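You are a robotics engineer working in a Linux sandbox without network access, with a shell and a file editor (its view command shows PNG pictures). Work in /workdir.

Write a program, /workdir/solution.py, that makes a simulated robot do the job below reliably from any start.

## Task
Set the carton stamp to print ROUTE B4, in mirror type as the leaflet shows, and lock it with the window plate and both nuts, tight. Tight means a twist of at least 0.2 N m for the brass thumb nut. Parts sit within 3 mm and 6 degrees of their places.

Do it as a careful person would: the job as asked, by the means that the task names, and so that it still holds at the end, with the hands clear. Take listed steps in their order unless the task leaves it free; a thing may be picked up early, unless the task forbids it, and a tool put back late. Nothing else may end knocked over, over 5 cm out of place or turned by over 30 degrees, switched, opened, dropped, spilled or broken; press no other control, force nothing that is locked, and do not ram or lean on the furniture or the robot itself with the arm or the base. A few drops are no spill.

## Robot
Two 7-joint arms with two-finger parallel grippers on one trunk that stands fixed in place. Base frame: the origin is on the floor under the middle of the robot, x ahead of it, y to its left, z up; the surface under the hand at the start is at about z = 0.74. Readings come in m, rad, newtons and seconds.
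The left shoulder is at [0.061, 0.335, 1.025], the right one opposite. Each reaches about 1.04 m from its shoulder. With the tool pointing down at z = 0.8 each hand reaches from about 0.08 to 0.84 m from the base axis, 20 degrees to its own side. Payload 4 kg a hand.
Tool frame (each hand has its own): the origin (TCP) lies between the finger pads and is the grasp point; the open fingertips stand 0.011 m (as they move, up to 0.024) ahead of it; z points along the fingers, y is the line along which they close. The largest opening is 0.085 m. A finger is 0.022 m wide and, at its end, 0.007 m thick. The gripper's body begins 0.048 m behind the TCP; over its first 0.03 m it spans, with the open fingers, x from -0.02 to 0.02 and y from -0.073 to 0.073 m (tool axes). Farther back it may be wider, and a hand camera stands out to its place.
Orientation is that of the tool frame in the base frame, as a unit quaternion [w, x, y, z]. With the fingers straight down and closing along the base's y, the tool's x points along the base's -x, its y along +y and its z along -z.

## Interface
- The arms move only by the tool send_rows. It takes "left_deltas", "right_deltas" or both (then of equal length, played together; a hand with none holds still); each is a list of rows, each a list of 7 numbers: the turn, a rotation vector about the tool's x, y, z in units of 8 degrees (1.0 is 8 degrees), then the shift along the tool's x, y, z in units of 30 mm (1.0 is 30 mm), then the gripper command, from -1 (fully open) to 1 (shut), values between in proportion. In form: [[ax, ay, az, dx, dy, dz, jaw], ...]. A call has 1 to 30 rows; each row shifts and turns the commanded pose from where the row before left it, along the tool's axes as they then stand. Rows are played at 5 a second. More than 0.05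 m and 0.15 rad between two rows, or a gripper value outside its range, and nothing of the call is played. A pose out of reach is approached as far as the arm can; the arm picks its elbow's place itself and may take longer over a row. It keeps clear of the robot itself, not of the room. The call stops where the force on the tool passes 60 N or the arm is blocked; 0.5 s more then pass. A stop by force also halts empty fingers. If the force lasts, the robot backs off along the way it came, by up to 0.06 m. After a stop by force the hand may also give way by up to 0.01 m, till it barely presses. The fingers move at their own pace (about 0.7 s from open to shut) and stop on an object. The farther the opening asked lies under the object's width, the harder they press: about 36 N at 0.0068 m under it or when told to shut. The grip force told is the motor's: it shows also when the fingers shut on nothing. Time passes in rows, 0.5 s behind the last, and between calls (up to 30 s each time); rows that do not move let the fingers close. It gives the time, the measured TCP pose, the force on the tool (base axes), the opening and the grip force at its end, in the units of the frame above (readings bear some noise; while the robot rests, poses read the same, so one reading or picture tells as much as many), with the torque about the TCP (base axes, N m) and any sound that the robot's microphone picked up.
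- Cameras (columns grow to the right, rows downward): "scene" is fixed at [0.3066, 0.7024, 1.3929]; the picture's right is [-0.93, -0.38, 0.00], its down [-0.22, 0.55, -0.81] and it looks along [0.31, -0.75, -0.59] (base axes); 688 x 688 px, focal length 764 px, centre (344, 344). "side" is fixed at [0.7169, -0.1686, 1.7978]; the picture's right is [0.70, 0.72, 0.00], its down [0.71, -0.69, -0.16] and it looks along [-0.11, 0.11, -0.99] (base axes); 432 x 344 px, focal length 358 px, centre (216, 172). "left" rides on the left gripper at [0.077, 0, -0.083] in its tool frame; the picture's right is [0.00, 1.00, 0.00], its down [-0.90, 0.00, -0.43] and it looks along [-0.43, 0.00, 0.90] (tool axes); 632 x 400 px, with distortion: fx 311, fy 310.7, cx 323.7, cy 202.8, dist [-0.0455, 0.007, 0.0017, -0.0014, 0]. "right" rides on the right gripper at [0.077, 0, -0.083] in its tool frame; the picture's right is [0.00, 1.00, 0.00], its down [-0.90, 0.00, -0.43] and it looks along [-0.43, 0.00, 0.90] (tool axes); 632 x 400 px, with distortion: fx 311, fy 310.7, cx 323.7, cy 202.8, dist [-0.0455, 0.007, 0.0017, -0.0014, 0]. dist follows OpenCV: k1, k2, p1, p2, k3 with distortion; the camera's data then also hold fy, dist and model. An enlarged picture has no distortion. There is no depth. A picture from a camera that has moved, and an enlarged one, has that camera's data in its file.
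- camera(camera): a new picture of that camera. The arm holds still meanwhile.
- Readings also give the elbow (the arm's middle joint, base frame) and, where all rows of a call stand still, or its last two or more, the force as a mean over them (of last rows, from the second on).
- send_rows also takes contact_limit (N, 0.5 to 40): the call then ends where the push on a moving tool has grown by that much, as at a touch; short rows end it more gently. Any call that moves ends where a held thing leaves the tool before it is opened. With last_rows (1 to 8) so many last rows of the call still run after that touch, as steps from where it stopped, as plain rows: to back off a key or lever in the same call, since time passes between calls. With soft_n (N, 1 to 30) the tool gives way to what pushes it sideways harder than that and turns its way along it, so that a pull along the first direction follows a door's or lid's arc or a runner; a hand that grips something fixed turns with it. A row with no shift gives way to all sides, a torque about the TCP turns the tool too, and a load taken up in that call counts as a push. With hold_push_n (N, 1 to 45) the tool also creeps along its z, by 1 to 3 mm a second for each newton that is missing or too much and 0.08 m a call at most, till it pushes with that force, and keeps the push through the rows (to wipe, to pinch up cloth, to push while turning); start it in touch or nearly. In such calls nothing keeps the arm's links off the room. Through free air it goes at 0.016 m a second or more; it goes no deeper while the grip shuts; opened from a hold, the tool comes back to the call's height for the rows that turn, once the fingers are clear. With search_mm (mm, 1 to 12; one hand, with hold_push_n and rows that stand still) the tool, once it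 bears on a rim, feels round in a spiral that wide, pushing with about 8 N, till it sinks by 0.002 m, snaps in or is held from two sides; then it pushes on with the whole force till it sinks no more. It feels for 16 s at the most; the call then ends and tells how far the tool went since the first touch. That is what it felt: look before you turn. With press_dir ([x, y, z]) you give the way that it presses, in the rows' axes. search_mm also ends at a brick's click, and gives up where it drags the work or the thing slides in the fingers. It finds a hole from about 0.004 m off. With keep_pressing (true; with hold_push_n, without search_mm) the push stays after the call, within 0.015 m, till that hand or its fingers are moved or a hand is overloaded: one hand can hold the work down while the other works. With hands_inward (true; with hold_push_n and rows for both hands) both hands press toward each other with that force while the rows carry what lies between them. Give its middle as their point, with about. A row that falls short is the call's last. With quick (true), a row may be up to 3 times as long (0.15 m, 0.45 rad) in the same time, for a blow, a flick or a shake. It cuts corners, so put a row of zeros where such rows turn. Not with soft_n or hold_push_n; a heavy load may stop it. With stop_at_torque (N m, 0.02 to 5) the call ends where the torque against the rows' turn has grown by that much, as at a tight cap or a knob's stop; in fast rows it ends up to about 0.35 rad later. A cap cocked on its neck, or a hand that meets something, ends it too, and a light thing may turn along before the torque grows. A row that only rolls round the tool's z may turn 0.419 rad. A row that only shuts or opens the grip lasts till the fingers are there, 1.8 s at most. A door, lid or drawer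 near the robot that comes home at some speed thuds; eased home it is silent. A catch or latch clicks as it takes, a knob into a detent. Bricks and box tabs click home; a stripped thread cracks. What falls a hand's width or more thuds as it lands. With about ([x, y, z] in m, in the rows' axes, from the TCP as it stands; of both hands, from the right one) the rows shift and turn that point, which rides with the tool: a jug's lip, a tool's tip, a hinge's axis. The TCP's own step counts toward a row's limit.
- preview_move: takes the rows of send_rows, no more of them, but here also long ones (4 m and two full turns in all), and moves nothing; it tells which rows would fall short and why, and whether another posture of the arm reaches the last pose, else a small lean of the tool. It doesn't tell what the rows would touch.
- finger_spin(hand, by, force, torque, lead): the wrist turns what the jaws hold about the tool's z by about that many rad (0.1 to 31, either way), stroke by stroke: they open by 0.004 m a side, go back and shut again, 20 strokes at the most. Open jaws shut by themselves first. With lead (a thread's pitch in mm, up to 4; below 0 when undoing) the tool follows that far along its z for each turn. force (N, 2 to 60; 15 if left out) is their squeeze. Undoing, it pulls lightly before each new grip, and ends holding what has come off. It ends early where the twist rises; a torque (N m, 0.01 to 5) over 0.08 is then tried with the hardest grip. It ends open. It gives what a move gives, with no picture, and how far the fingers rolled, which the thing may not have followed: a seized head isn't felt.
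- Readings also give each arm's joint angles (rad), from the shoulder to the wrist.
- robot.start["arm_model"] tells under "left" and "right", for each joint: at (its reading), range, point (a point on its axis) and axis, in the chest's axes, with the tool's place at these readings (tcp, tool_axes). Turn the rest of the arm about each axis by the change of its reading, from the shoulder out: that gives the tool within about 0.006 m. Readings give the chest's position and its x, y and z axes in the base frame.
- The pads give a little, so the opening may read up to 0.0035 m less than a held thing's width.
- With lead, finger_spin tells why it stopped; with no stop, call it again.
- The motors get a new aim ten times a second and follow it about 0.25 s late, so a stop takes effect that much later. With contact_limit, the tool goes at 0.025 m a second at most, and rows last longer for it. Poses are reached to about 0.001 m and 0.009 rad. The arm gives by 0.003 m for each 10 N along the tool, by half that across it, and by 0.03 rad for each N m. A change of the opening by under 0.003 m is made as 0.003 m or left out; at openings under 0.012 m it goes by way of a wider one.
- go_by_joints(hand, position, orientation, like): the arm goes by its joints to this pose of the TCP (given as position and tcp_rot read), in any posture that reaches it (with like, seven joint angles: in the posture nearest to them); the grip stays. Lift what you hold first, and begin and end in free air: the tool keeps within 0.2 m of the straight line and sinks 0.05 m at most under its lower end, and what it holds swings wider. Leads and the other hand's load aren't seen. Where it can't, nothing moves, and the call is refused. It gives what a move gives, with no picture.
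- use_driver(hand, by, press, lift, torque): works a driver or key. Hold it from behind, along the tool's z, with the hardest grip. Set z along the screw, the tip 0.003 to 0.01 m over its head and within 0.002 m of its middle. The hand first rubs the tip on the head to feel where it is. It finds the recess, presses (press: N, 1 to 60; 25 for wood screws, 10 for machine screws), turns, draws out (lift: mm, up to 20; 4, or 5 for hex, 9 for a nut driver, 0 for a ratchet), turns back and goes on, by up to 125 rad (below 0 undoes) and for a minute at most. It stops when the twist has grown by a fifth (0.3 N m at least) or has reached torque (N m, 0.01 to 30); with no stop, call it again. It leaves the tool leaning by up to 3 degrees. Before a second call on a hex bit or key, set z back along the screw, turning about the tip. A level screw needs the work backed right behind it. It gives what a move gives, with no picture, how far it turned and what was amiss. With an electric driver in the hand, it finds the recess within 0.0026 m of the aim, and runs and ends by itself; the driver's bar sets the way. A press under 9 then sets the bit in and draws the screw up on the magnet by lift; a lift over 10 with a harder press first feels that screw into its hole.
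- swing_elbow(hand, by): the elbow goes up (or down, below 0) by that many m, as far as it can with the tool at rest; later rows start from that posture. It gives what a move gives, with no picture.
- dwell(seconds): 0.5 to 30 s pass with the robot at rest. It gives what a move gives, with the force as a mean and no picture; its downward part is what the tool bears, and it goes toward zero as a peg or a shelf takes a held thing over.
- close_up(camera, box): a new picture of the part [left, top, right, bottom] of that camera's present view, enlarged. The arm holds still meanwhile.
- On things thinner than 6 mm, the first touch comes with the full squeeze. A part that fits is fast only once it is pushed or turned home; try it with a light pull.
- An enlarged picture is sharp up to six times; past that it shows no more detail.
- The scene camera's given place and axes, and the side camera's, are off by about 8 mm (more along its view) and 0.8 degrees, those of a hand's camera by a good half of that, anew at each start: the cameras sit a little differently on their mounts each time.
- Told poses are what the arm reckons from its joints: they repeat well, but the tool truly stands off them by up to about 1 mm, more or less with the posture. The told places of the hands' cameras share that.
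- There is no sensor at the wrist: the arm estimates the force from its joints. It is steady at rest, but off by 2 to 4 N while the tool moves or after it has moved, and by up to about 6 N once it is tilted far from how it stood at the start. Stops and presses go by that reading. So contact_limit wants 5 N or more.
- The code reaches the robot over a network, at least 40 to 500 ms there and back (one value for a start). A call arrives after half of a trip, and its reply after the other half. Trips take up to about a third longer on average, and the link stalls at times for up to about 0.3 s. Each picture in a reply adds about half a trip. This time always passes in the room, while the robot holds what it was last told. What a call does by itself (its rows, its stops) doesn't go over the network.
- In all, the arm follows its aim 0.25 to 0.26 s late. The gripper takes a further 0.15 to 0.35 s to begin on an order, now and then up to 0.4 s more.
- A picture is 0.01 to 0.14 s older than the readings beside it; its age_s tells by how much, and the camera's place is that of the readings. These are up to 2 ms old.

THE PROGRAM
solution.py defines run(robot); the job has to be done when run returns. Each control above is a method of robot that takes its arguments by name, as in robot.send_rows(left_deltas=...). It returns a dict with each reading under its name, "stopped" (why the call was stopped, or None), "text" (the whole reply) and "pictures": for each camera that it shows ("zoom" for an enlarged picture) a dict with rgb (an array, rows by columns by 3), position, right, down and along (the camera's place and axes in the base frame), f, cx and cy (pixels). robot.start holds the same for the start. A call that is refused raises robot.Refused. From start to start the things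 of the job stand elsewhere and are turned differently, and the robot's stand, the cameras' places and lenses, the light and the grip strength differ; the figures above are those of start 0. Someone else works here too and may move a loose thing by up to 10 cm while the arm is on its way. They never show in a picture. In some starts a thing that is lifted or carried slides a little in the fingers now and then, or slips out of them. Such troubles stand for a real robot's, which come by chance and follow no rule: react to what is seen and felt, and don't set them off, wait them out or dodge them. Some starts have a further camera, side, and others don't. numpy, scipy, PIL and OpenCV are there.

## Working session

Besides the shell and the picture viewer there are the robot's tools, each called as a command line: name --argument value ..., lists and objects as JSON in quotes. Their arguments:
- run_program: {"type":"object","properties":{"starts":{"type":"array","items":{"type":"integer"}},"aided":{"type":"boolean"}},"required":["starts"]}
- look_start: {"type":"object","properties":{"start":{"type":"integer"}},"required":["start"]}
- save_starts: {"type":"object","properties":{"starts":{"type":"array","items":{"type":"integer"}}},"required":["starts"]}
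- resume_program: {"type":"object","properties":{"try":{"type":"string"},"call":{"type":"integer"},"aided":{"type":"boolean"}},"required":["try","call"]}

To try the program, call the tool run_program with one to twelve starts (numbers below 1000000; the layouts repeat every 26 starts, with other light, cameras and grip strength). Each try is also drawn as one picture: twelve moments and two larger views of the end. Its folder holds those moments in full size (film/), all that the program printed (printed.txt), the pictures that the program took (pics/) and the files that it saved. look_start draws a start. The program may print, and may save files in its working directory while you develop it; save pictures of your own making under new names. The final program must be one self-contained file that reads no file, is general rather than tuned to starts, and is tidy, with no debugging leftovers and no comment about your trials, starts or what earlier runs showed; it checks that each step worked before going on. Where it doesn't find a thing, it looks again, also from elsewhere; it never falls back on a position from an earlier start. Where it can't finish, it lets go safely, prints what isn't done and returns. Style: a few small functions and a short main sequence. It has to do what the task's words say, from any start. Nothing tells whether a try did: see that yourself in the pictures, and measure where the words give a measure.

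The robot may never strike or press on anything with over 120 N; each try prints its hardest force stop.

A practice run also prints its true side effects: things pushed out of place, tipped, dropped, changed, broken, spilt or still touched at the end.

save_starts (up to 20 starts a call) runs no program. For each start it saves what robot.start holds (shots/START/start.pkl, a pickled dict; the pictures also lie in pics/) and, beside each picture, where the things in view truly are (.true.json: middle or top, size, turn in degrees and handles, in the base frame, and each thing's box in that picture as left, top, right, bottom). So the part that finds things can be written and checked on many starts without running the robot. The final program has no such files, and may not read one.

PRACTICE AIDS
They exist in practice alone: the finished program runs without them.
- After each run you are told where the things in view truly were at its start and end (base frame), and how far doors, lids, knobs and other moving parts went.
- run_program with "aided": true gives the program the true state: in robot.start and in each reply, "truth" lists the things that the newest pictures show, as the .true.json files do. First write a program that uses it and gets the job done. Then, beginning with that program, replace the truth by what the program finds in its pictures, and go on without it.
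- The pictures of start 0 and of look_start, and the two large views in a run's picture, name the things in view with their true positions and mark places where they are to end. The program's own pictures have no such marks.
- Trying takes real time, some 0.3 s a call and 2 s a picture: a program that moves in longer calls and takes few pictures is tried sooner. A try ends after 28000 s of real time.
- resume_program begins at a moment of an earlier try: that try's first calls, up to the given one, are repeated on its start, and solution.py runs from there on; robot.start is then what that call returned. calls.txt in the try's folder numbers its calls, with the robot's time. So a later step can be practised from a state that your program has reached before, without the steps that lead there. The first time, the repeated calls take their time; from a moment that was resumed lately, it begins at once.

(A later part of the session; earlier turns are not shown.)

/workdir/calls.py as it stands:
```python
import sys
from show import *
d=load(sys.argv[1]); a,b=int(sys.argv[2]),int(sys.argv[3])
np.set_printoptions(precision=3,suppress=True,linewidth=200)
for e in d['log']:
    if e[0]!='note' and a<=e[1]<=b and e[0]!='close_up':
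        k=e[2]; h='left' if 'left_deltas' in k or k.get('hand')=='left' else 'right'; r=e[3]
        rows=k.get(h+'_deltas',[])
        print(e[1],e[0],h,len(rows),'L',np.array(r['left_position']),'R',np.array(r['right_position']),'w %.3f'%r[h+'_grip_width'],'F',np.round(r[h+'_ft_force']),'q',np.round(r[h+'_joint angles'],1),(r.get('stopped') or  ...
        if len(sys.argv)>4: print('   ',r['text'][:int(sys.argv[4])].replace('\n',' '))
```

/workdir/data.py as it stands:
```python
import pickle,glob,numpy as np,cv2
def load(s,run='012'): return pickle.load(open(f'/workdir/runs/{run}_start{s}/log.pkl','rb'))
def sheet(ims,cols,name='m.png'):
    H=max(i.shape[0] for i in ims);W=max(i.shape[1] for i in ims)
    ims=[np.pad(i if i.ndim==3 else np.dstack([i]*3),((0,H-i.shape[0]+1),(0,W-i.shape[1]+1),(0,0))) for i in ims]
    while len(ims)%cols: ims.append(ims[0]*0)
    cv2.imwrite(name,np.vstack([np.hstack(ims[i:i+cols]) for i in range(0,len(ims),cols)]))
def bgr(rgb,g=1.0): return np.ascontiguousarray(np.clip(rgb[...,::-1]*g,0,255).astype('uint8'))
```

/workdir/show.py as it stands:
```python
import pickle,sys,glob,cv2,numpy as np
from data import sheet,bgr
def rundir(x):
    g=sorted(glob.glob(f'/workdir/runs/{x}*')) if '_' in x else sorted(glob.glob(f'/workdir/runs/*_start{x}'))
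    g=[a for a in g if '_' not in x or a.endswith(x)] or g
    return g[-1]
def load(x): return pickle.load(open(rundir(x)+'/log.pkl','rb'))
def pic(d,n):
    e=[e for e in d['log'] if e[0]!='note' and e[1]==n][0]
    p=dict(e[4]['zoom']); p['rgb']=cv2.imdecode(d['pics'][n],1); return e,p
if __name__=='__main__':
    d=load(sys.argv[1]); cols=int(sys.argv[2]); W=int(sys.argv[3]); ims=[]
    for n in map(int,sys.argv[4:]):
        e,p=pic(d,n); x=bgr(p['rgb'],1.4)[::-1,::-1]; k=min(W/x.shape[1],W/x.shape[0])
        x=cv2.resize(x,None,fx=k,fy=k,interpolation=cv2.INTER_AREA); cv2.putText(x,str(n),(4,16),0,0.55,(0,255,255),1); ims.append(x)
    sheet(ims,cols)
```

```bash
cd /workdir && sed -n '/plan plate/,$p' runs/023_start106/dev.txt | grep -v " set " | cut -c1-150 | head -90
```

```text
#204 t361 plan plate left True 2.88 0.046 11.3 0 [0.794 0.069 0.757]
#208 t367 seen plate (0.00173 0.897)
#212 t375 gripped plate 0.0464 [0.4 0.4 0.1]
#216 t384 touch [0. 0.] [ 0.7 -0.4  6.5] 14.89
#223 t396 height -1.355
#223 t396 plan nut right True 1.096 0.0255 0 0 [ 0.718 -0.189  0.746]
#230 t407 nut 0.9422 1 0.7361
#230 t407 seen nut (0.001271 0)
#234 t415 gripped nut 0.0255 [ 0.3  0.  -0.8]
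#239 t426 touch [0. 0.] [-0.1  0.4 -1.2] 6.5
#240 t484 spin 12.5 12.5 0 0.0388 62.56
#241 t484 follow 1 36.62
#248 t556 spin 12.5 12.5 0 0.0388 61.86
#249 t556 follow 1 33.93
#256 t628 spin 12.5 12.5 0 0.0388 59.75
#257 t628 follow 0.8056 31.03
#264 t673 spin 12.5 4.451 0.06 0.0391 58.66
#265 t673 follow 1 31.21
#270 t707 spin -5.5 -5.498 0 0.0388 61.07
#271 t707 follow 1 32.03
#271 t707 plan nut left True 1.299 0.0255 0 0 [0.737 0.228 0.746]
#279 t720 nut 0.9548 1 0.7639
#279 t720 seen nut (0.004578 0)
#284 t729 gripped nut 0.0239 [-0.7 -0.2 -1. ]
#288 t739 touch [0. 0.] [-0.2 -2.7 -1.2] 6.5
#289 t799 spin 12.5 11.87 0 0.0372 63.91
#290 t799 follow 0.9444 38.62
#295 t877 spin 12.5 12.5 0 0.0372 66.31
#296 t877 follow 0.1944 38.6
#299 t925 STOP finger_spin the grip shut on nothing
#299 t925 spin 12.5 5.411 0 0 68.91
#300 t925 follow 0.08333 30.91
#300 t925 LOST nut [0.664 0.179 0.869]
#305 t932 strays nut ([0.664 0.181 0.843])
#319 t961 stray nut -0.02719 [0.667 0.18  0.84 ] 100.7
#319 t961 fallen nut 1.365 [0.667 0.18  0.84 ] 100.7
#319 t961 plan nut left False 16.87 0.0255 24 30 [0.667 0.18  0.84 ]
#328 t992 gripped nut 0.0239 [-0.5  0.1  0.7]
#329 t994 STOP send_rows row 5 (left hand): the held thing left the tool; the commanded pose is now the measured on
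#329 t994 LOST nut [0.656 0.182 0.931]
#333 t999 strays nut ([0.663 0.184 0.843])
#346 t1028 stray nut -0.02532 [0.665 0.183 0.85 ] 9.263
#346 t1028 fallen nut 1.582 [0.665 0.183 0.85 ] 9.263
#346 t1028 plan nut left False 6.159 0.0255 9.263 0 [0.665 0.183 0.85 ]
#348 t1044 tuck (0.1538 -0.4522 1.416)
#349 t1046 tucked (0.15 -0.39 1.432)
#356 t1061 gripped nut 0.0262 [0.  0.3 0.2]
#358 t1065 STOP send_rows row 6 (left hand): the held thing left the tool; the commanded pose is now the measured on
#358 t1065 LOST nut [0.625 0.122 0.931]
#362 t1071 strays nut ([0.663 0.183 0.843])
#375 t1099 stray nut -0.02513 [0.664 0.183 0.851] 77.59
#375 t1099 fallen nut 1.486 [0.664 0.183 0.851] 77.59
#375 t1099 plan nut left False 11.86 0.0255 12 30 [0.664 0.183 0.851]
#377 t1116 tuck (0.1518 -0.4431 1.42)
#378 t1119 tucked (0.1499 -0.36 1.435)
#385 t1134 gripped nut 0.0258 [-0.1  0.1 -0.4]
#387 t1136 STOP send_rows row 3 (left hand): the held thing left the tool; the commanded pose is now the measured on
#387 t1136 LOST nut [0.653 0.158 0.93 ]
#391 t1143 strays nut ([0.663 0.19  0.843])
#404 t1172 stray nut -0.01935 [0.665 0.188 0.853] 171.2
#404 t1172 fallen nut 1.63 [0.665 0.188 0.853] 171.2
#404 t1172 plan nut left False 25.32 0.0255 60 90 [0.665 0.188 0.853]
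#413 t1227 gripped nut 0.0391 [0.5 0.6 3.6]
#417 t1236 strays nut ([0.663 0.19  0.843])
#430 t1264 stray nut -0.01688 [0.664 0.189 0.85 ] 3.329
#430 t1264 fallen nut 1.633 [0.664 0.189 0.85 ] 3.329
#430 t1264 plan nut left False 6.233 0.0255 2.883 0 [0.664 0.189 0.85 ]
#432 t1279 tuck (0.1551 -0.4481 1.418)
#433 t1281 tucked (0.1502 -0.389 1.432)
#440 t1297 gripped nut 0.0251 [-0.4  0.2 -0.6]
#442 t1300 STOP send_rows row 7 (left hand): the held thing left the tool; the commanded pose is now the measured on
#442 t1300 LOST nut [0.617 0.119 0.93 ]
#446 t1306 strays nut ([0.664 0.183 0.843])
#459 t1335 stray nut -0.02909 [0.665 0.181 0.84 ] 72.73
#459 t1335 fallen nut 1.422 [0.665 0.181 0.84 ] 72.73
#459 t1335 plan nut left False 19.74 0.0255 12 30 [0.665 0.181 0.84 ]
#461 t1352 tuck (0.1511 -0.4399 1.421)
#462 t1354 tucked (0.15 -0.362 1.435)
#469 t1368 gripped nut 0.0258 [-0.   0.5  0.3]
#470 t1370 STOP send_rows row 5 (left hand): the held thing left the tool; the commanded pose is now the measured on
#470 t1370 LOST nut [0.671 0.18  0.929]
#474 t1376 strays nut ([0.663 0.183 0.843])
#487 t1402 stray nut -0.02539 [0.665 0.181 0.854] 176.5
#487 t1402 fallen nut 1.542 [0.665 0.181 0.854] 176.5
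#487 t1402 plan nut left False 25.42 0.0255 54.01 90 [0.665 0.181 0.854]
#495 t1451 gripped nut 0.0384 [-0.3 -0.4  3.6]
#499 t1459 strays nut ([0.663 0.183 0.843])
#512 t1486 stray nut -0.025 [0.665 0.182 0.851] 4.625
#512 t1486 fallen nut 1.543 [0.665 0.182 0.851] 4.625
#512 t1486 plan nut left False 6.577 0.0255 4.467 0 [0.665 0.182 0.851]
```

```bash
cd /workdir && sed -n '/plan plate/,$p' runs/023_start111/dev.txt | grep -v " set " | cut -c1-150 | head -120
```

```text
#211 t406 plan plate right True 10.39 0.046 28.06 0 [ 0.845 -0.03   0.757]
#217 t421 seen plate (0.00117 0.311)
#221 t430 gripped plate 0.0458 [ 0.3 -0.1  0.7]
#225 t440 touch [0. 0.] [ 0.5 -0.1  8.9] 16.87
#232 t454 height -0.1503
#232 t454 plan nut right True 0.001182 0.0255 0 0 [0.607 0.067 0.746]
#237 t460 nut 0.9578 1 0.7361
#237 t460 seen nut (0.0003787 0)
#241 t469 gripped nut 0.0255 [ 0.   0.1 -0.5]
#242 t471 STOP send_rows row 5 (right hand): the held thing left the tool; the commanded pose is now the measured o
#242 t471 LOST nut [0.607 0.068 0.845]
#244 t475 plan nut right True 0.001183 0.0255 0 0 [0.547 0.122 0.746]
#249 t480 nut 0.9584 1 0.7361
#249 t480 seen nut (0.0009144 0)
#250 t480 nut 0.9174 1 0.6111
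#254 t490 gripped nut 0.0255 [ 0.7 -0.1 -0.7]
#258 t499 touch [0. 0.] [ 0.  -0.4 -0.8] 6.5
#259 t559 spin 12.5 12.5 0 0.0385 62.65
#260 t559 follow 1 37.18
#267 t626 spin 12.5 12.5 0 0.0371 63.54
#268 t626 follow 0.8889 34.21
#275 t696 spin 12.5 12.5 0 0.0371 60.72
#276 t696 follow 0.5972 31.67
#283 t753 spin 12.5 4.747 0.06 0.0371 59.52
#284 t753 follow 1 30.06
#290 t790 spin -5.5 -5.498 0 0.0371 60.02
#291 t790 follow 1 31.39
#291 t790 plan nut left True 0.0006685 0.0255 0 0 [0.606 0.067 0.746]
#299 t804 nut 0.9608 1 0.6944
#299 t804 seen nut (0.0006184 0)
#303 t813 gripped nut 0.0255 [0.3 0.3 0.2]
#307 t821 touch [0. 0.] [ 0.3  0.2 -0.8] 6.5
#308 t882 spin 12.5 12.5 0 0.0385 64
#309 t882 follow 0.9306 36.82
#312 t953 spin 12.5 12.5 0 0.0388 63.38
#313 t953 follow 1 34.67
#316 t1026 spin 12.5 11.36 0.06 0.0392 61.29
#317 t1026 follow 1 31.71
#322 t1095 spin 12.5 6.772 0 0.0374 59.5
#323 t1095 follow 0.5694 31.77
#330 t1124 spin 12.5 0.716 0.35 0.0371 60.02
#331 t1124 follow 0.5556 31.53
#338 t1214 spin 12.5 6.772 0 0.0395 59.72
#339 t1214 follow 0.7361 31.66
#346 t1228 height -0.2829
#354 t1245 height -0.8769
#358 t1293 spin -8 -7.994 0 0.0392 61.64
#359 t1293 follow 1 33.37
#366 t1326 spin 12.5 2.059 0.35 0.0392 59.83
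#367 t1326 follow 1 30.99
#374 t1371 STOP finger_spin it turns too hard, or the strokes slip, at about 0.22 N m
#374 t1371 spin 12.5 3.77 0.22 0.0381 60.02
#375 t1371 follow 1 32.9
#382 t1397 spin 12.5 0.017 0.35 0.0364 58.33
#383 t1397 follow 0.9444 30.61
#389 t1408 height -0.4977
#396 t1425 height -0.3958
#402 t1479 spin -8 -7.994 0 0.0364 59.62
#403 t1479 follow 1 31.78
#410 t1511 spin 12.5 1.065 0.35 0.0392 61.62
#411 t1511 follow 1 31.94
#418 t1593 spin 12.5 12.5 0 0.0374 59.94
#419 t1593 follow 1 30.4
#426 t1619 spin 12.5 0.367 0.35 0.0392 60.29
#427 t1619 follow 0.9167 33.08
#434 t1632 height -0.7101
#441 t1648 height -0.6809
#447 t1704 spin -8 -7.994 0 0.0392 63.51
#448 t1704 follow 1 34.11
```

```bash
cd /workdir && python calls.py 023_start106 272 300 330 | cut -c1-520; python - <<'E'
from show import *
d=load('023_start106')
print([e[1] for e in d['log'] if e[0]=='close_up' and 270<e[1]<350])
E
```

```text
272 send_rows right 5 L [0.421 0.39  0.98 ] R [ 0.664 -0.042  0.93 ] w 0.039 F [-0.  1. -1.] q [ 0.3  1.  -0.5  0.6  0.4  1.6  2.5] 
    t: 708.8 left_position: [0.4214, 0.3899, 0.98] left_tcp_rot: [0.001, -0.706, 0.708, -0.001] left_ft_force: [0.8, 0.3, 1.0] left_torque: [-0.11, 0.08, -0.16] left_grip_width: 0.0285 left_grasp_force: 0.0 left_joint angles: [-0.773, 0.297, -0.77, 1.827, 0.23, 1.108, 1.494] left_elbow: [0.1399, 0.418, 1.4279] right_position: [0.663
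273 send_rows right 10 L [0.421 0.39  0.98 ] R [ 0.478 -0.31   0.969] w 0.039 F [-0.  1. -1.] q [-0.2  0.4 -0.3  1.7  0.1  1.1  1.8] 
    t: 712.1 left_position: [0.4213, 0.39, 0.9801] left_tcp_rot: [0.001, -0.707, 0.707, -0.001] left_ft_force: [1.1, -0.1, 1.0] left_torque: [-0.06, 0.19, -0.16] left_grip_width: 0.0285 left_grasp_force: 0.0 left_joint angles: [-0.773, 0.297, -0.77, 1.827, 0.23, 1.108, 1.494] left_elbow: [0.1399, 0.418, 1.4279] right_position: [0.47
274 send_rows right 4 L [0.421 0.39  0.98 ] R [ 0.42  -0.391  0.98 ] w 0.039 F [ 1.  2. -0.] q [-0.3  0.2 -0.2  1.8  0.1  1.1  1.7] 
    t: 714.3 left_position: [0.4214, 0.39, 0.9801] left_tcp_rot: [0.001, -0.707, 0.707, -0.001] left_ft_force: [1.3, 0.2, 1.6] left_torque: [-0.1, 0.17, -0.18] left_grip_width: 0.0285 left_grasp_force: 0.2 left_joint angles: [-0.773, 0.297, -0.77, 1.827, 0.23, 1.108, 1.494] left_elbow: [0.1399, 0.418, 1.4279] right_position: [0.4204
275 send_rows left 3 L [0.421 0.39  0.98 ] R [ 0.42  -0.391  0.98 ] w 0.038 F [1. 0. 2.] q [-0.8  0.3 -0.8  1.8  0.2  1.1  1.5] 
    t: 715.7 left_position: [0.4213, 0.3899, 0.9801] left_tcp_rot: [0.001, -0.707, 0.707, -0.001] left_ft_force: [1.3, 0.2, 1.7] left_mean force: [1.26, 0.25, 1.65] left_torque: [-0.09, 0.16, -0.18] left_grip_width: 0.0384 left_grasp_force: 0.1 left_joint angles: [-0.773, 0.297, -0.77, 1.827, 0.23, 1.108, 1.494] left_elbow: [0.1399,
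276 send_rows left 12 L [0.739 0.228 0.929] R [ 0.42  -0.391  0.98 ] w 0.038 F [0. 0. 1.] q [ 0.   1.1 -0.7  0.4  0.7  1.7  2.3] 
    t: 718.8 left_position: [0.7385, 0.2277, 0.9295] left_tcp_rot: [0.002, -0.259, 0.966, 0.001] left_ft_force: [0.2, 0.4, 0.6] left_torque: [-0.15, -0.1, -0.06] left_grip_width: 0.0384 left_grasp_force: 0.1 left_joint angles: [0.03, 1.145, -0.735, 0.415, 0.665, 1.674, 2.313] left_elbow: [0.442, 0.326, 1.2019] right_position: [0.420
277 send_rows left 4 L [0.739 0.228 0.876] R [ 0.42  -0.391  0.98 ] w 0.038 F [0. 1. 1.] q [-0.   1.2 -0.7  0.6  0.7  1.5  2.3] 
    t: 720.2 left_position: [0.7385, 0.2284, 0.8763] left_tcp_rot: [0.001, -0.26, 0.966, 0.001] left_ft_force: [0.4, 1.0, 1.2] left_torque: [-0.18, -0.09, -0.06] left_grip_width: 0.0384 left_grasp_force: 0.1 left_joint angles: [-0.012, 1.166, -0.726, 0.572, 0.661, 1.529, 2.26] left_elbow: [0.445, 0.3419, 1.1951] right_position: [0.4
281 send_rows left 2 L [0.734 0.228 0.877] R [ 0.42  -0.391  0.98 ] w 0.038 F [ 2. -1.  1.] q [-0.   1.1 -0.7  0.6  0.7  1.5  2.2] 
    t: 722.1 left_position: [0.7338, 0.2275, 0.8775] left_tcp_rot: [0.002, -0.26, 0.966, 0.001] left_ft_force: [1.9, -0.7, 0.9] left_torque: [0.14, 0.15, -0.11] left_grip_width: 0.0384 left_grasp_force: 0.0 left_joint angles: [-0.023, 1.148, -0.73, 0.613, 0.658, 1.511, 2.244] left_elbow: [0.4421, 0.3462, 1.2012] right_position: [0.4
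282 send_rows left 5 L [0.734 0.227 0.807] R [ 0.42  -0.391  0.98 ] w 0.038 F [0. 0. 1.] q [-0.1  1.2 -0.7  0.7  0.7  1.4  2.2] 
    t: 723.7 left_position: [0.7343, 0.2271, 0.807] left_tcp_rot: [0.002, -0.26, 0.966, 0.0] left_ft_force: [0.0, 0.1, 1.4] left_torque: [0.0, -0.12, -0.29] left_grip_width: 0.0384 left_grasp_force: 0.0 left_joint angles: [-0.051, 1.22, -0.747, 0.716, 0.712, 1.374, 2.196] left_elbow: [0.4532, 0.357, 1.173] right_position: [0.4201, -
283 send_rows left 14 L [0.733 0.227 0.766] R [ 0.42  -0.391  0.98 ] w 0.038 F [ 1. -0.  3.] q [-0.1  1.3 -0.7  0.8  0.7  1.3  2.2] 
    t: 727.2 left_position: [0.7334, 0.2272, 0.7664] left_tcp_rot: [0.001, -0.26, 0.966, 0.001] left_ft_force: [0.9, -0.3, 2.8] left_torque: [-0.04, 0.04, 0.04] left_grip_width: 0.0384 left_grasp_force: 0.0 left_joint angles: [-0.056, 1.265, -0.728, 0.75, 0.723, 1.3, 2.182] left_elbow: [0.4589, 0.359, 1.155] right_position: [0.4201,
284 send_rows left 3 L [0.733 0.227 0.766] R [ 0.42  -0.391  0.98 ] w 0.024 F [ 1. -0.  3.] q [-0.1  1.3 -0.7  0.8  0.7  1.3  2.2] 
    t: 728.9 left_position: [0.7334, 0.2271, 0.7664] left_tcp_rot: [0.002, -0.26, 0.966, 0.0] left_ft_force: [0.9, -0.4, 2.8] left_mean force: [0.89, -0.33, 2.81] left_torque: [-0.06, 0.04, 0.03] left_grip_width: 0.0239 left_grasp_force: 24.9 left_joint angles: [-0.056, 1.265, -0.73, 0.75, 0.723, 1.3, 2.182] left_elbow: [0.4589, 0.3
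285 send_rows left 10 L [0.734 0.227 0.929] R [ 0.42  -0.391  0.98 ] w 0.024 F [1. 1. 1.] q [ 0.   1.1 -0.7  0.5  0.7  1.7  2.3] 
    t: 731.5 left_position: [0.7341, 0.227, 0.9289] left_tcp_rot: [0.001, -0.26, 0.966, 0.001] left_ft_force: [1.4, 0.6, 0.8] left_torque: [-0.01, 0.13, -0.18] left_grip_width: 0.0239 left_grasp_force: 24.6 left_joint angles: [0.017, 1.127, -0.733, 0.464, 0.654, 1.653, 2.295] left_elbow: [0.4381, 0.3299, 1.209] right_position: [0.42
286 send_rows left 15 L [0.666 0.181 0.93 ] R [ 0.42  -0.391  0.98 ] w 0.024 F [2. 2. 0.] q [ 0.   0.9 -0.5  0.9  0.4  1.4  0.6] 
    t: 735.1 left_position: [0.6657, 0.1811, 0.9297] left_tcp_rot: [0.001, 0.863, -0.505, -0.002] left_ft_force: [2.2, 1.6, 0.0] left_torque: [-0.24, 0.16, -0.24] left_grip_width: 0.0239 left_grasp_force: 25.1 left_joint angles: [0.038, 0.911, -0.532, 0.904, 0.417, 1.419, 0.604] left_elbow: [0.39, 0.3231, 1.2848] right_position: [0.
287 send_rows left 4 L [0.666 0.181 0.877] R [ 0.42  -0.391  0.98 ] w 0.024 F [1. 2. 1.] q [ 0.   1.  -0.5  1.   0.5  1.3  0.6] 
    t: 736.6 left_position: [0.6657, 0.1814, 0.8775] left_tcp_rot: [0.001, 0.863, -0.505, -0.002] left_ft_force: [0.6, 1.7, 1.4] left_torque: [-0.17, -0.05, -0.06] left_grip_width: 0.0239 left_grasp_force: 25.2 left_joint angles: [0.021, 0.956, -0.543, 0.993, 0.452, 1.299, 0.572] left_elbow: [0.4021, 0.329, 1.27] right_position: [0.
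288 send_rows left 9 L [0.665 0.178 0.865] R [ 0.42  -0.391  0.98 ] w 0.024 F [1. 0. 1.] q [ 0.   1.  -0.5  1.   0.5  1.3  0.6] stopped in row 8 (left hand): the force on the tool changed 
    t: 738.8 left_position: [0.6653, 0.1784, 0.8652] left_tcp_rot: [0.001, 0.862, -0.506, -0.001] left_ft_force: [1.2, 0.1, 1.1] left_torque: [-0.38, 0.11, -0.04] left_grip_width: 0.0239 left_grasp_force: 25.0 left_joint angles: [0.026, 0.967, -0.536, 1.011, 0.454, 1.269, 0.565] left_elbow: [0.405, 0.3271, 1.2661] right_position: [0
289 finger_spin left 0 L [0.664 0.181 0.864] R [ 0.42  -0.391  0.98 ] w 0.037 F [1. 0. 1.] q [-0.   1.  -0.7  1.   0.6  1.3  2.9] 
    t: 798.8 left_position: [0.6639, 0.1814, 0.8642] left_tcp_rot: [0.0, 0.177, 0.984, 0.003] left_ft_force: [1.0, 0.3, 0.6] left_mean force: [1.23, 0.39, 0.92] left_torque: [-0.03, 0.05, -0.13] left_grip_width: 0.0372 left_grasp_force: 0.1 left_joint angles: [-0.037, 1.004, -0.707, 1.023, 0.609, 1.304, 2.92] left_elbow: [0.4119, 0.
291 send_rows left 3 L [0.664 0.181 0.864] R [ 0.42  -0.391  0.98 ] w 0.037 F [1. 0. 1.] q [-0.   1.  -0.7  1.   0.6  1.3  2.9] 
    t: 800.3 left_position: [0.6639, 0.1814, 0.8642] left_tcp_rot: [0.0, 0.177, 0.984, 0.003] left_ft_force: [1.0, 0.4, 0.7] left_mean force: [0.97, 0.35, 0.62] left_torque: [-0.04, 0.05, -0.15] left_grip_width: 0.0372 left_grasp_force: 0.0 left_joint angles: [-0.037, 1.004, -0.707, 1.023, 0.609, 1.304, 2.92] left_elbow: [0.4119, 0.
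292 send_rows left 5 L [0.664 0.181 0.93 ] R [ 0.42  -0.391  0.98 ] w 0.037 F [1. 1. 0.] q [-0.   0.9 -0.7  0.9  0.6  1.5  3. ] 
    t: 801.9 left_position: [0.6644, 0.1809, 0.9302] left_tcp_rot: [0.0, 0.177, 0.984, 0.003] left_ft_force: [1.3, 0.7, 0.2] left_torque: [-0.14, 0.08, -0.23] left_grip_width: 0.0372 left_grasp_force: 0.0 left_joint angles: [-0.019, 0.946, -0.724, 0.911, 0.578, 1.452, 2.962] left_elbow: [0.398, 0.3442, 1.275] right_position: [0.4201
293 send_rows left 22 L [0.665 0.182 0.93 ] R [ 0.42  -0.391  0.98 ] w 0.037 F [1. 0. 0.] q [ 0.1  0.9 -0.2  0.9  0.2  1.4  0.7] 
    t: 806.9 left_position: [0.6649, 0.182, 0.9305] left_tcp_rot: [0.003, 0.863, -0.505, 0.0] left_ft_force: [0.8, 0.5, 0.5] left_torque: [-0.19, -0.02, -0.17] left_grip_width: 0.0372 left_grasp_force: 0.1 left_joint angles: [0.145, 0.862, -0.225, 0.918, 0.168, 1.379, 0.731] left_elbow: [0.376, 0.2889, 1.2998] right_position: [0.420
294 send_rows left 5 L [0.665 0.182 0.867] R [ 0.42  -0.391  0.98 ] w 0.037 F [1. 1. 2.] q [ 0.1  0.9 -0.2  1.   0.2  1.2  0.7] 
    t: 808.6 left_position: [0.6646, 0.1816, 0.8673] left_tcp_rot: [0.004, 0.863, -0.505, 0.0] left_ft_force: [0.8, 0.8, 1.9] left_torque: [-0.12, -0.04, -0.1] left_grip_width: 0.0372 left_grasp_force: 0.1 left_joint angles: [0.141, 0.913, -0.22, 1.026, 0.178, 1.223, 0.719] left_elbow: [0.389, 0.289, 1.283] right_position: [0.4201, 
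295 finger_spin left 0 L [0.664 0.181 0.867] R [ 0.42  -0.391  0.98 ] w 0.037 F [-0.  1.  1.] q [ 0.2  0.9 -0.2  1.   0.1  1.2  0.7] 
    t: 877.1 left_position: [0.6637, 0.1813, 0.8666] left_tcp_rot: [0.005, 0.879, -0.477, -0.002] left_ft_force: [-0.5, 0.6, 0.9] left_mean force: [-0.57, 0.62, 1.0] left_torque: [-0.05, -0.18, -0.2] left_grip_width: 0.0372 left_grasp_force: 0.1 left_joint angles: [0.161, 0.911, -0.178, 1.023, 0.141, 1.225, 0.677] left_elbow: [0.388
297 send_rows left 3 L [0.664 0.181 0.867] R [ 0.42  -0.391  0.98 ] w 0.037 F [-0.  1.  1.] q [ 0.2  0.9 -0.2  1.   0.1  1.2  0.7] 
    t: 878.6 left_position: [0.6637, 0.1813, 0.8666] left_tcp_rot: [0.005, 0.879, -0.477, -0.002] left_ft_force: [-0.5, 0.6, 0.9] left_mean force: [-0.54, 0.62, 0.95] left_torque: [-0.06, -0.17, -0.2] left_grip_width: 0.0372 left_grasp_force: 0.0 left_joint angles: [0.161, 0.911, -0.178, 1.023, 0.141, 1.225, 0.677] left_elbow: [0.38
298 send_rows left 2 L [0.665 0.182 0.867] R [ 0.42  -0.391  0.98 ] w 0.037 F [0. 1. 1.] q [ 0.2  0.9 -0.2  1.   0.2  1.2  0.7] 
    t: 879.6 left_position: [0.6652, 0.1818, 0.8673] left_tcp_rot: [0.003, 0.863, -0.505, 0.0] left_ft_force: [0.2, 1.2, 1.0] left_torque: [-0.09, -0.07, -0.13] left_grip_width: 0.0372 left_grasp_force: 0.1 left_joint angles: [0.154, 0.911, -0.192, 1.025, 0.154, 1.222, 0.735] left_elbow: [0.388, 0.2851, 1.2841] right_position: [0.42
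299 finger_spin left 0 L [0.665 0.179 0.869] R [ 0.42  -0.391  0.98 ] w 0.000 F [1. 0. 3.] q [ 0.2  0.9  0.   1.  -0.   1.2 -0. ] the grip shut on nothing
    t: 924.6 left_position: [0.6655, 0.1791, 0.8692] left_tcp_rot: [0.003, 0.996, -0.093, 0.001] left_ft_force: [1.1, 0.2, 3.0] left_mean force: [1.09, 0.34, 2.92] left_torque: [-0.04, 0.21, -0.12] left_grip_width: 0.0 left_grasp_force: 20.4 left_joint angles: [0.244, 0.895, 0.012, 1.03, -0.016, 1.215, -0.045] left_elbow: [0.38, 0.2
[271, 278, 279, 280, 290, 296, 300, 305, 310, 315, 319, 333, 337, 342, 346]
```

```bash
cd /workdir && python show.py 023_start106 4 330 278 279 290 296 300 310 314 319 && cp m.png tmp/m1.png
```

```text
Traceback (most recent call last):
  File "/workdir/show.py", line 14, in <module>
    e,p=pic(d,n); x=bgr(p['rgb'],1.4)[::-1,::-1]; k=min(W/x.shape[1],W/x.shape[0])
        ~~~^^^^^
  File "/workdir/show.py", line 10, in pic
    p=dict(e[4]['zoom']); p['rgb']=cv2.imdecode(d['pics'][n],1); return e,p
           ~~~~^^^^^^^^
KeyError: 'zoom'
```

```bash
cd /workdir && python show.py 023_start106 4 380 278 279 290 296 300 310 315 319
```

```text
(no output)
```

View /workdir/m.png

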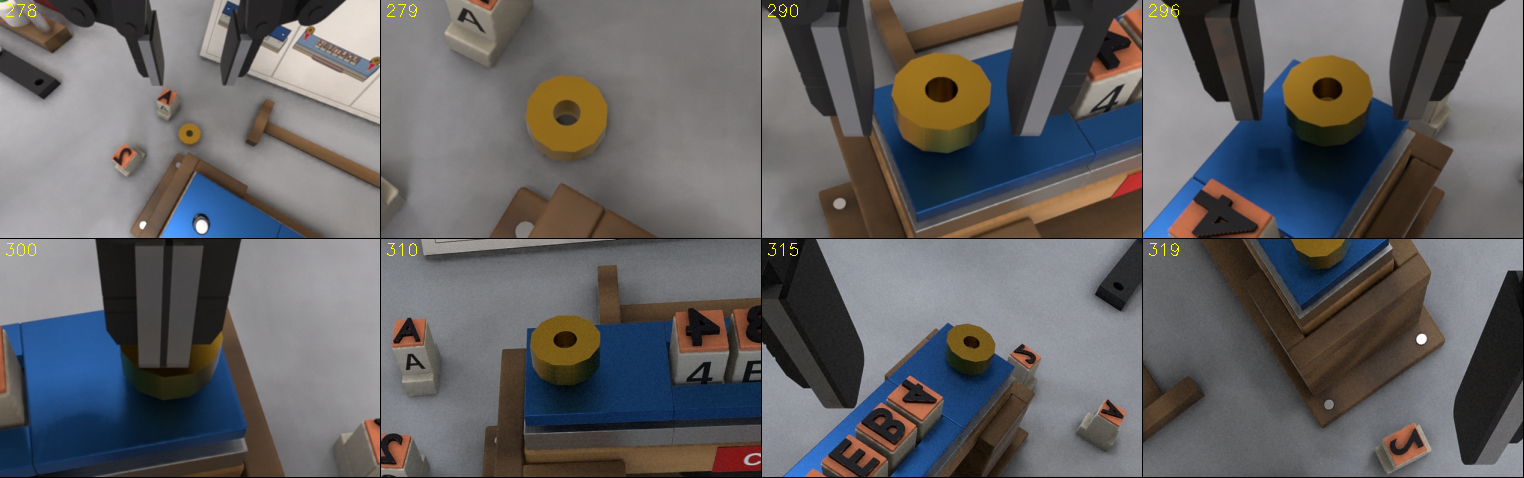

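```bash
cd /workdir && cat > t40.py <<'E'
import sys
from show import *
for run in sys.argv[1:]:
    d=load(run); print(run)
    last=None
    for e in d['log']:
        if e[0]=='finger_spin':
            h=e[2]['hand']; r=e[3]
            print(e[1],h,'by',e[2]['by'],'tq',e[2]['torque'],'rolled',r['fingers rolled'],'z %.1f'%(r[h+'_position'][2]*1000-800),'xy',np.round(np.array(r[h+'_position'][:2])*1000,1),'w',r[h+'_grip_width'],(r['stopped'] or '')[:70]); last=e[1]
        if e[0]=='close_up' and last and e[1]==last+1:
            print('      truth',[ (np.round(np.array(t['middle'])*1000-(0,0,806.5),1).tolist()) for t in e[3].get('truth',[]) if 'brass' in t['name']],end='')
        if e[0]=='note' and e[2][0]=='follow': print('   follow %.2f %.1f'%e[2][1:])
E
python - <<'E'
from show import *
d=load('023_start106')
for e in d['log']:
    if e[0]=='close_up' and e[1]==290: print(e[3].keys(), e[3].get('truth'))
print(d['cal'])
E
python t40.py 023_start106 023_start111
```

```text
dict_keys(['stopped', 'text', '2.27 times; it has an f, cx and cy of its own', 'truth']) [{'name': 'letter r block', 'centre': [0.665, 0.007, 0.832], 'size': [0.018, 0.03, 0.036], 'yaw': -90.0, 'tilt': 0, 'foot_top_z': [0.814, 0.85]}, {'name': 'letter o block', 'centre': [0.665, 0.029, 0.832], 'size': [0.018, 0.03, 0.036], 'yaw': -90.0, 'tilt': 0, 'foot_top_z': [0.814, 0.85]}, {'name': 'letter u block', 'centre': [0.665, 0.049, 0.832], 'size': [0.018, 0.03, 0.036], 'yaw': -90.0, 'tilt': 0, 'foot_top_z': [0.814, 0.85]}, {'name': 'letter t block', 'centre': [0.665, 0.07, 0.832], 'size': [0.018, 0.03, 0.036], 'yaw': -89.0, 'tilt': 0, 'foot_top_z': [0.814, 0.85]}, {'name': 'letter e block', 'centre': [0.665, 0.091, 0.832], 'size': [0.018, 0.03, 0.036], 'yaw': -89.0, 'tilt': 0, 'foot_top_z': [0.814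, 0.85]}, {'name': 'letter b block', 'centre': [0.665, 0.113, 0.832], 'size': [0.018, 0.03, 0.036], 'yaw': -90.0, 'tilt': 0, 'foot_top_z': [0.814, 0.85]}, {'name': 'figure four block', 'centre': [0.665, 0.134, 0.832], 'size': [0.018, 0.03, 0.036], 'yaw': -90.0, 'tilt': 0, 'foot_top_z': [0.814, 0.85]}, {'name': 'window plate', 'centre': [0.665, 0.071, 0.829], 'size': [0.256, 0.046, 0.006], 'yaw': -90.0, 'tilt': 0, 'foot_top_z': [0.826, 0.833]}, {'name': 'brass thumb nut', 'centre': [0.665, 0.183, 0.843], 'size': [0.026, 0.026, 0.013], 'yaw': 47.0, 'tilt': 0, 'foot_top_z': [0.837, 0.85]}, {'name': 'brass thumb nut', 'centre': [0.665, -0.041, 0.838], 'size': [0.026, 0.026, 0.013], 'yaw': 0.0, 'tilt': 0, 'foot_top_z': [0.832, 0.845]}, {'name': 'carton stamp', 'centre': [0.665, 0.071, 0.795], 'size': [0.26, 0.052, 0.091], 'yaw': -90.0, 'tilt': 0, 'foot_top_z': [0.749, 0.84]}, {'name': 'figure two block', 'centre': [0.675, 0.27, 0.758], 'size': [0.018, 0.03, 0.036], 'yaw': -96.0, 'tilt': 0, 'foot_top_z': [0.74, 0.776]}, {'name': 'letter a block', 'centre': [0.755, 0.27, 0.758], 'size': [0.018, 0.03, 0.036], 'yaw': -88.0, 'tilt': 0, 'foot_top_z': [0.74, 0.776]}, {'name': 'leaflet', 'centre': [0.962, 0.074, 0.873], 'size': [0.42, 0.193, 0.265], 'yaw': -88.0, 'tilt': 0, 'foot_top_z': [0.74, 1.005]}, {'name': 'arch post', 'centre': [0.77, 0.508, 0.817], 'size': [0.016, 0.016, 0.147], 'yaw': 90.0, 'tilt': 0, 'foot_top_z': [0.744, 0.891]}, {'name': 'figure seven block', 'centre': [0.635, -0.19, 0.758], 'size': [0.018, 0.03, 0.036], 'yaw': -95.0, 'tilt': 0, 'foot_top_z': [0.74, 0.776]}]
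{'left': (array([97.66583329, 95.52755815, 95.39257425]), array([[ 9.99951757e-01, -9.80974971e-03,  5.01743511e-04,
         4.83794748e-03],
       [ 9.81501630e-03,  9.99881345e-01, -1.18727321e-02,
        -7.43005983e-04],
       [-3.85215446e-04,  1.18770839e-02,  9.99929391e-01,
         9.33926229e-03],
       [ 0.00000000e+00,  0.00000000e+00,  0.00000000e+00,
         1.00000000e+00]]), array([[-0.0094115 ,  0.99995571,  0.        ,  0.66295085],
       [-0.99995571, -0.0094115 ,  0.        ,  0.06964699],
       [ 0.        ,  0.        ,  1.        ,  0.824     ],
       [ 0.        ,  0.        ,  0.        ,  1.        ]])), 'right': (array([88.81908894, 89.66086578, 91.04815221]), array([[ 9.99979943e-01, -3.09180392e-03, -5.52753425e-03,
        -7.63748926e-04],
       [ 3.03129406e-03,  9.99935758e-01, -1.09220535e-02,
        -1.63418866e-04],
       [ 5.56094800e-03,  1.09050789e-02,  9.99925075e-01,
        -4.17748038e-03],
       [ 0.00000000e+00,  0.00000000e+00,  0.00000000e+00,
         1.00000000e+00]]), array([[-0.00149397,  0.99999888,  0.        ,  0.66420943],
       [-0.99999888, -0.00149397,  0.        ,  0.06980323],
       [ 0.        ,  0.        ,  1.        ,  0.824     ],
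       [ 0.        ,  0.        ,  0.        ,  1.        ]]))}
023_start106
240 right by 12.5 tq 0.06 rolled 12.497 z 62.9 xy [663.9 -42.2] w 0.0388 Traceback (most recent call last):
  File "/workdir/t40.py", line 11, in <module>
    print('      truth',[ (np.round(np.array(t['middle'])*1000-(0,0,806.5),1).tolist()) for t in e[3].get('truth',[]) if 'brass' in t['name']],end='')
                                             ~^^^^^^^^^^
KeyError: 'middle'
```

```bash
cd /workdir && sed -i "s/(np.round(np.array(t\['middle'\])\*1000-(0,0,806.5),1).tolist())/(round(t['centre'][1]*1000),round(t['centre'][2]*1000-806.5,1),t['yaw'],t['tilt'])/" t40.py && python t40.py 023_start106 023_start111 | head -70; python - <<'E'
from show import *
import glob
np.set_printoptions(precision=1,suppress=True)
for r in sorted(glob.glob('runs/02[13]_*')):
    d=pickle.load(open(r+'/log.pkl','rb'))
    print(r[-8:],[(np.round(v[1][:3,3]*1000,1).tolist(), np.round(np.degrees(cv2.Rodrigues(v[1][:3,:3])[0].ravel()),2).tolist()) for k,v in d['cal'].items()])
E
```

```text
023_start106
240 right by 12.5 tq 0.06 rolled 12.497 z 62.9 xy [663.9 -42.2] w 0.0388 
      truth [(229, -60.5, -80.0, 0), (-42, 36.5, -50.0, 0)]   follow 1.00 36.6
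248 right by 12.5 tq 0.06 rolled 12.497 z 62.2 xy [663.6 -42.5] w 0.0388 
      truth [(229, -60.5, -80.0, 0), (-42, 34.5, -47.0, 0)]   follow 1.00 33.9
256 right by 12.5 tq 0.06 rolled 12.497 z 60.1 xy [663.6 -42.2] w 0.0388 
      truth [(229, -60.5, -80.0, 0), (-42, 31.5, -43.0, 0)]   follow 0.81 31.0
264 right by 12.5 tq 0.06 rolled 4.451 z 59.0 xy [663.7 -42.4] w 0.0391 the twist at the wrist rose to the torque asked for
      truth [(229, -60.5, -80.0, 0), (-42, 30.5, 45.0, 0)]   follow 1.00 31.2
270 right by -5.5 tq 1 rolled -5.498 z 61.4 xy [664.  -42.2] w 0.0388 
      truth [(229, -60.5, -80.0, 0), (-42, 31.5, 0.0, 0)]   follow 1.00 32.0
289 left by 12.5 tq 0.06 rolled 11.868 z 64.2 xy [663.9 181.4] w 0.0372 
      truth [(183, 36.5, 47.0, 0), (-41, 31.5, 0.0, 0)]   follow 0.94 38.6
295 left by 12.5 tq 0.06 rolled 12.497 z 66.6 xy [663.7 181.3] w 0.0372 
      truth [(182, 34.5, 56.0, 0), (-42, 31.5, 0.0, 0)]   follow 0.19 38.6
299 left by 12.5 tq 0.06 rolled 5.411 z 69.2 xy [665.5 179.1] w 0.0 the grip shut on nothing
      truth [(182, 33.5, 103.0, 0), (-42, 31.5, 0.0, 0)]   follow 0.08 30.9
023_start111
259 right by 12.5 tq 0.06 rolled 12.497 z 62.8 xy [ 715.4 -141.5] w 0.0385 
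      truth [(67, -60.5, -99.0, 0), (-142, 36.5, -19.0, 0)]   follow 1.00 37.2
267 right by 12.5 tq 0.06 rolled 12.497 z 63.7 xy [ 715.1 -141. ] w 0.0371 
      truth [(67, -60.5, -99.0, 0), (-142, 34.5, -19.0, 0)]   follow 0.89 34.2
275 right by 12.5 tq 0.06 rolled 12.497 z 60.9 xy [ 714.5 -141.8] w 0.0371 
      truth [(67, -60.5, -99.0, 0), (-142, 31.5, -19.0, 0)]   follow 0.60 31.7
283 right by 12.5 tq 0.06 rolled 4.747 z 59.7 xy [ 714.7 -141.2] w 0.0371 the twist at the wrist rose to the torque asked for
      truth [(67, -60.5, -99.0, 0), (-142, 30.5, 62.0, 0)]   follow 1.00 30.1
290 right by -5.5 tq 1 rolled -5.498 z 60.2 xy [ 714.5 -141.8] w 0.0371 
      truth [(67, -60.5, -99.0, 0), (-142, 31.5, 22.0, 0)]   follow 1.00 31.4
308 left by 12.5 tq 0.06 rolled 12.497 z 64.2 xy [715.7  82.9] w 0.0385 
      truth [(83, 36.5, -98.0, 0), (-141, 31.5, 22.0, 0)]   follow 0.93 36.8
312 left by 12.5 tq 0.06 rolled 12.497 z 63.6 xy [714.5  83.1] w 0.0388 
      truth [(82, 34.5, -96.0, 0), (-142, 31.5, 22.0, 0)]   follow 1.00 34.7
316 left by 12.5 tq 0.06 rolled 11.362 z 61.5 xy [714.6  82.6] w 0.0392 the twist at the wrist rose to the torque asked for
      truth [(82, 31.5, -30.0, 0), (-142, 31.5, 22.0, 0)]   follow 1.00 31.7
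322 left by 12.5 tq 0.35 rolled 6.772 z 59.7 xy [715.5  83.2] w 0.0374 
      truth [(82, 31.5, -136.0, 0), (-142, 31.5, 22.0, 0)]   follow 0.57 31.8
330 right by 12.5 tq 0.35 rolled 0.716 z 60.2 xy [ 715.  -141.6] w 0.0371 the twist at the wrist rose to the torque asked for
      truth [(82, 31.5, -136.0, 0), (-142, 31.5, -8.0, 0)]   follow 0.56 31.5
338 left by 12.5 tq 0.35 rolled 6.772 z 59.9 xy [715.5  83.3] w 0.0395 
      truth [(82, 31.5, -137.0, 0), (-142, 31.5, -8.0, 0)]   follow 0.74 31.7
358 right by -8 tq 1 rolled -7.994 z 61.8 xy [ 715.1 -141.9] w 0.0392 
      truth [(82, 31.5, -137.0, 0), (-142, 33.5, 75.0, 0)]   follow 1.00 33.4
366 left by 12.5 tq 0.35 rolled 2.059 z 60.0 xy [715.  83.] w 0.0392 the twist at the wrist rose to the torque asked for
      truth [(82, 31.5, 158.0, 0), (-142, 33.5, 75.0, 0)]   follow 1.00 31.0
374 right by 12.5 tq 0.35 rolled 3.77 z 60.2 xy [ 714.7 -141.9] w 0.0381 it turns too hard, or the strokes slip, at about 0.22 N m
      truth [(82, 31.5, 158.0, 0), (-142, 32.5, 135.0, 0)]   follow 1.00 32.9
382 left by 12.5 tq 0.35 rolled 0.017 z 58.5 xy [715.8  82.8] w 0.0364 the twist at the wrist rose to the torque asked for
      truth [(82, 31.5, 158.0, 0), (-142, 32.5, 135.0, 0)]   follow 0.94 30.6
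402 left by -8 tq 1 rolled -7.994 z 59.8 xy [714.5  82.3] w 0.0364 
      truth [(82, 31.5, 161.0, 0), (-142, 32.5, 135.0, 0)]   follow 1.00 31.8
410 right by 12.5 tq 0.35 rolled 1.065 z 61.8 xy [ 715.3 -142.4] w 0.0392 the twist at the wrist rose to the torque asked for
      truth [(82, 31.5, 161.0, 0), (-142, 32.5, 94.0, 0)]   follow 1.00 31.9
418 left by 12.5 tq 0.35 rolled 12.497 z 60.1 xy [715.7  82.8] w 0.0374 
      truth [(82, 31.5, 160.0, 0), (-142, 32.5, 94.0, 0)]   follow 1.00 30.4
426 right by 12.5 tq 0.35 rolled 0.367 z 60.5 xy [ 715.3 -142.2] w 0.0392 the twist at the wrist rose to the torque asked for
      truth [(82, 31.5, 161.0, 0), (-142, 32.5, 85.0, 0)]   follow 0.92 33.1
447 right by -8 tq 1 rolled -7.994 z 63.7 xy [ 715.8 -142.4] w 0.0392 
      truth [(82, 31.5, 161.0, 0), (-142, 33.5, 165.0, 0)]   follow 1.00 34.1
_start46 [([1.7, 1.2, -1.8], [0.28, 0.41, 0.1]), ([1.4, 4.2, -1.5], [0.28, -0.47, -0.2])]
_start47 [([-2.5, 2.5, -3.6], [0.14, 0.02, -0.02]), ([7.1, -2.4, 4.7], [-0.71, 0.15, 0.17])]
_start48 [([-4.9, -5.1, 0.1], [0.09, 0.57, -0.6]), ([-1.3, -2.7, 0.4], [0.21, 0.12, 0.0])]
_start49 [([2.9, -2.6, -6.5], [-0.55, 0.1, 0.24]), ([0.9, -0.1, -2.4], [-0.3, 0.38, 0.25])]
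_start50 [([-2.6, 1.9, 1.5], [0.21, 0.19, -0.89]), ([-0.5, 0.7, 5.8], [-0.64, 0.33, 0.1])]
_start51 [([1.9, 3.9, 4.1], [0.44, 0.31, 0.44]), ([0.7, 2.4, 6.3], [-0.01, -0.14, -0.02])]
_start53 [([-1.1, 0.3, -3.0], [0.1, 0.49, 0.09]), ([-3.2, -5.5, 5.9], [0.24, 0.52, -0.2])]
_start55 [([-3.1, 0.9, -1.4], [0.13, -0.0, 0.07]), ([4.4, 1.3, 4.3], [0.55, -0.07, 0.03])]
_start56 [([-0.7, -4.0, -0.7], [-0.25, -0.07, -0.23]), ([0.1, -4.8, 2.2], [0.34, -0.27, -0.02])]
_start57 [([1.6, -0.4, -7.7], [0.8, -0.29, -0.08]), ([-2.8, 0.7, 2.8], [0.09, -0.35, 0.12])]
start104 [([-3.6, -0.9, 0.1], [-0.11, 0.32, 0.09]), ([3.1, -1.7, 4.9], [0.12, 0.04, -0.03])]
start106 [([4.8, -0.7, 9.3], [0.68, 0.03, 0.56]), ([-0.8, -0.2, -4.2], [0.63, -0.32, 0.18])]
start110 [([1.1, -5.1, -0.9], [-0.15, -0.24, -0.7]), ([5.4, 2.6, -1.9], [0.26, 0.43, -0.3])]
start111 [([2.2, -2.6, -4.4], [-0.43, -0.49, 0.5]), ([-4.8, 0.3, -2.3], [0.36, 0.6, 0.1])]
start112 [([-1.8, -1.1, -2.7], [0.32, 0.14, -0.12]), ([1.4, 1.2, 12.1], [0.37, 0.06, 0.48])]
start113 [([-2.4, -5.8, 0.9], [0.06, 0.09, 0.15]), ([-6.2, -1.6, -10.0], [0.35, 0.22, 0.06])]
start114 [([-0.6, -0.9, 3.5], [-0.11, -0.14, 0.44]), ([0.8, 1.6, 1.8], [0.29, 0.06, 0.12])]
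start116 [([2.4, 2.3, -3.7], [0.0, -0.4, 0.38]), ([2.4, -2.7, -5.6], [0.46, 0.22, -0.2])]
start117 [([4.2, -3.3, -3.4], [0.06, -0.14, -0.32]), ([2.3, 2.1, -1.5], [0.18, -0.19, -0.32])]
start118 [([-0.6, -2.4, -5.0], [-0.03, 0.35, -0.27]), ([2.4, 0.4, -11.8], [-0.24, 0.57, -0.36])]
start119 [([6.3, 0.3, 1.1], [0.59, -0.09, 0.49]), ([-3.3, -4.0, -0.3], [0.16, -0.04, -0.29])]
start120 [([-2.1, 2.4, 6.0], [0.41, 0.17, 0.29]), ([1.3, -0.6, 5.6], [-0.05, 0.05, -0.5])]
```

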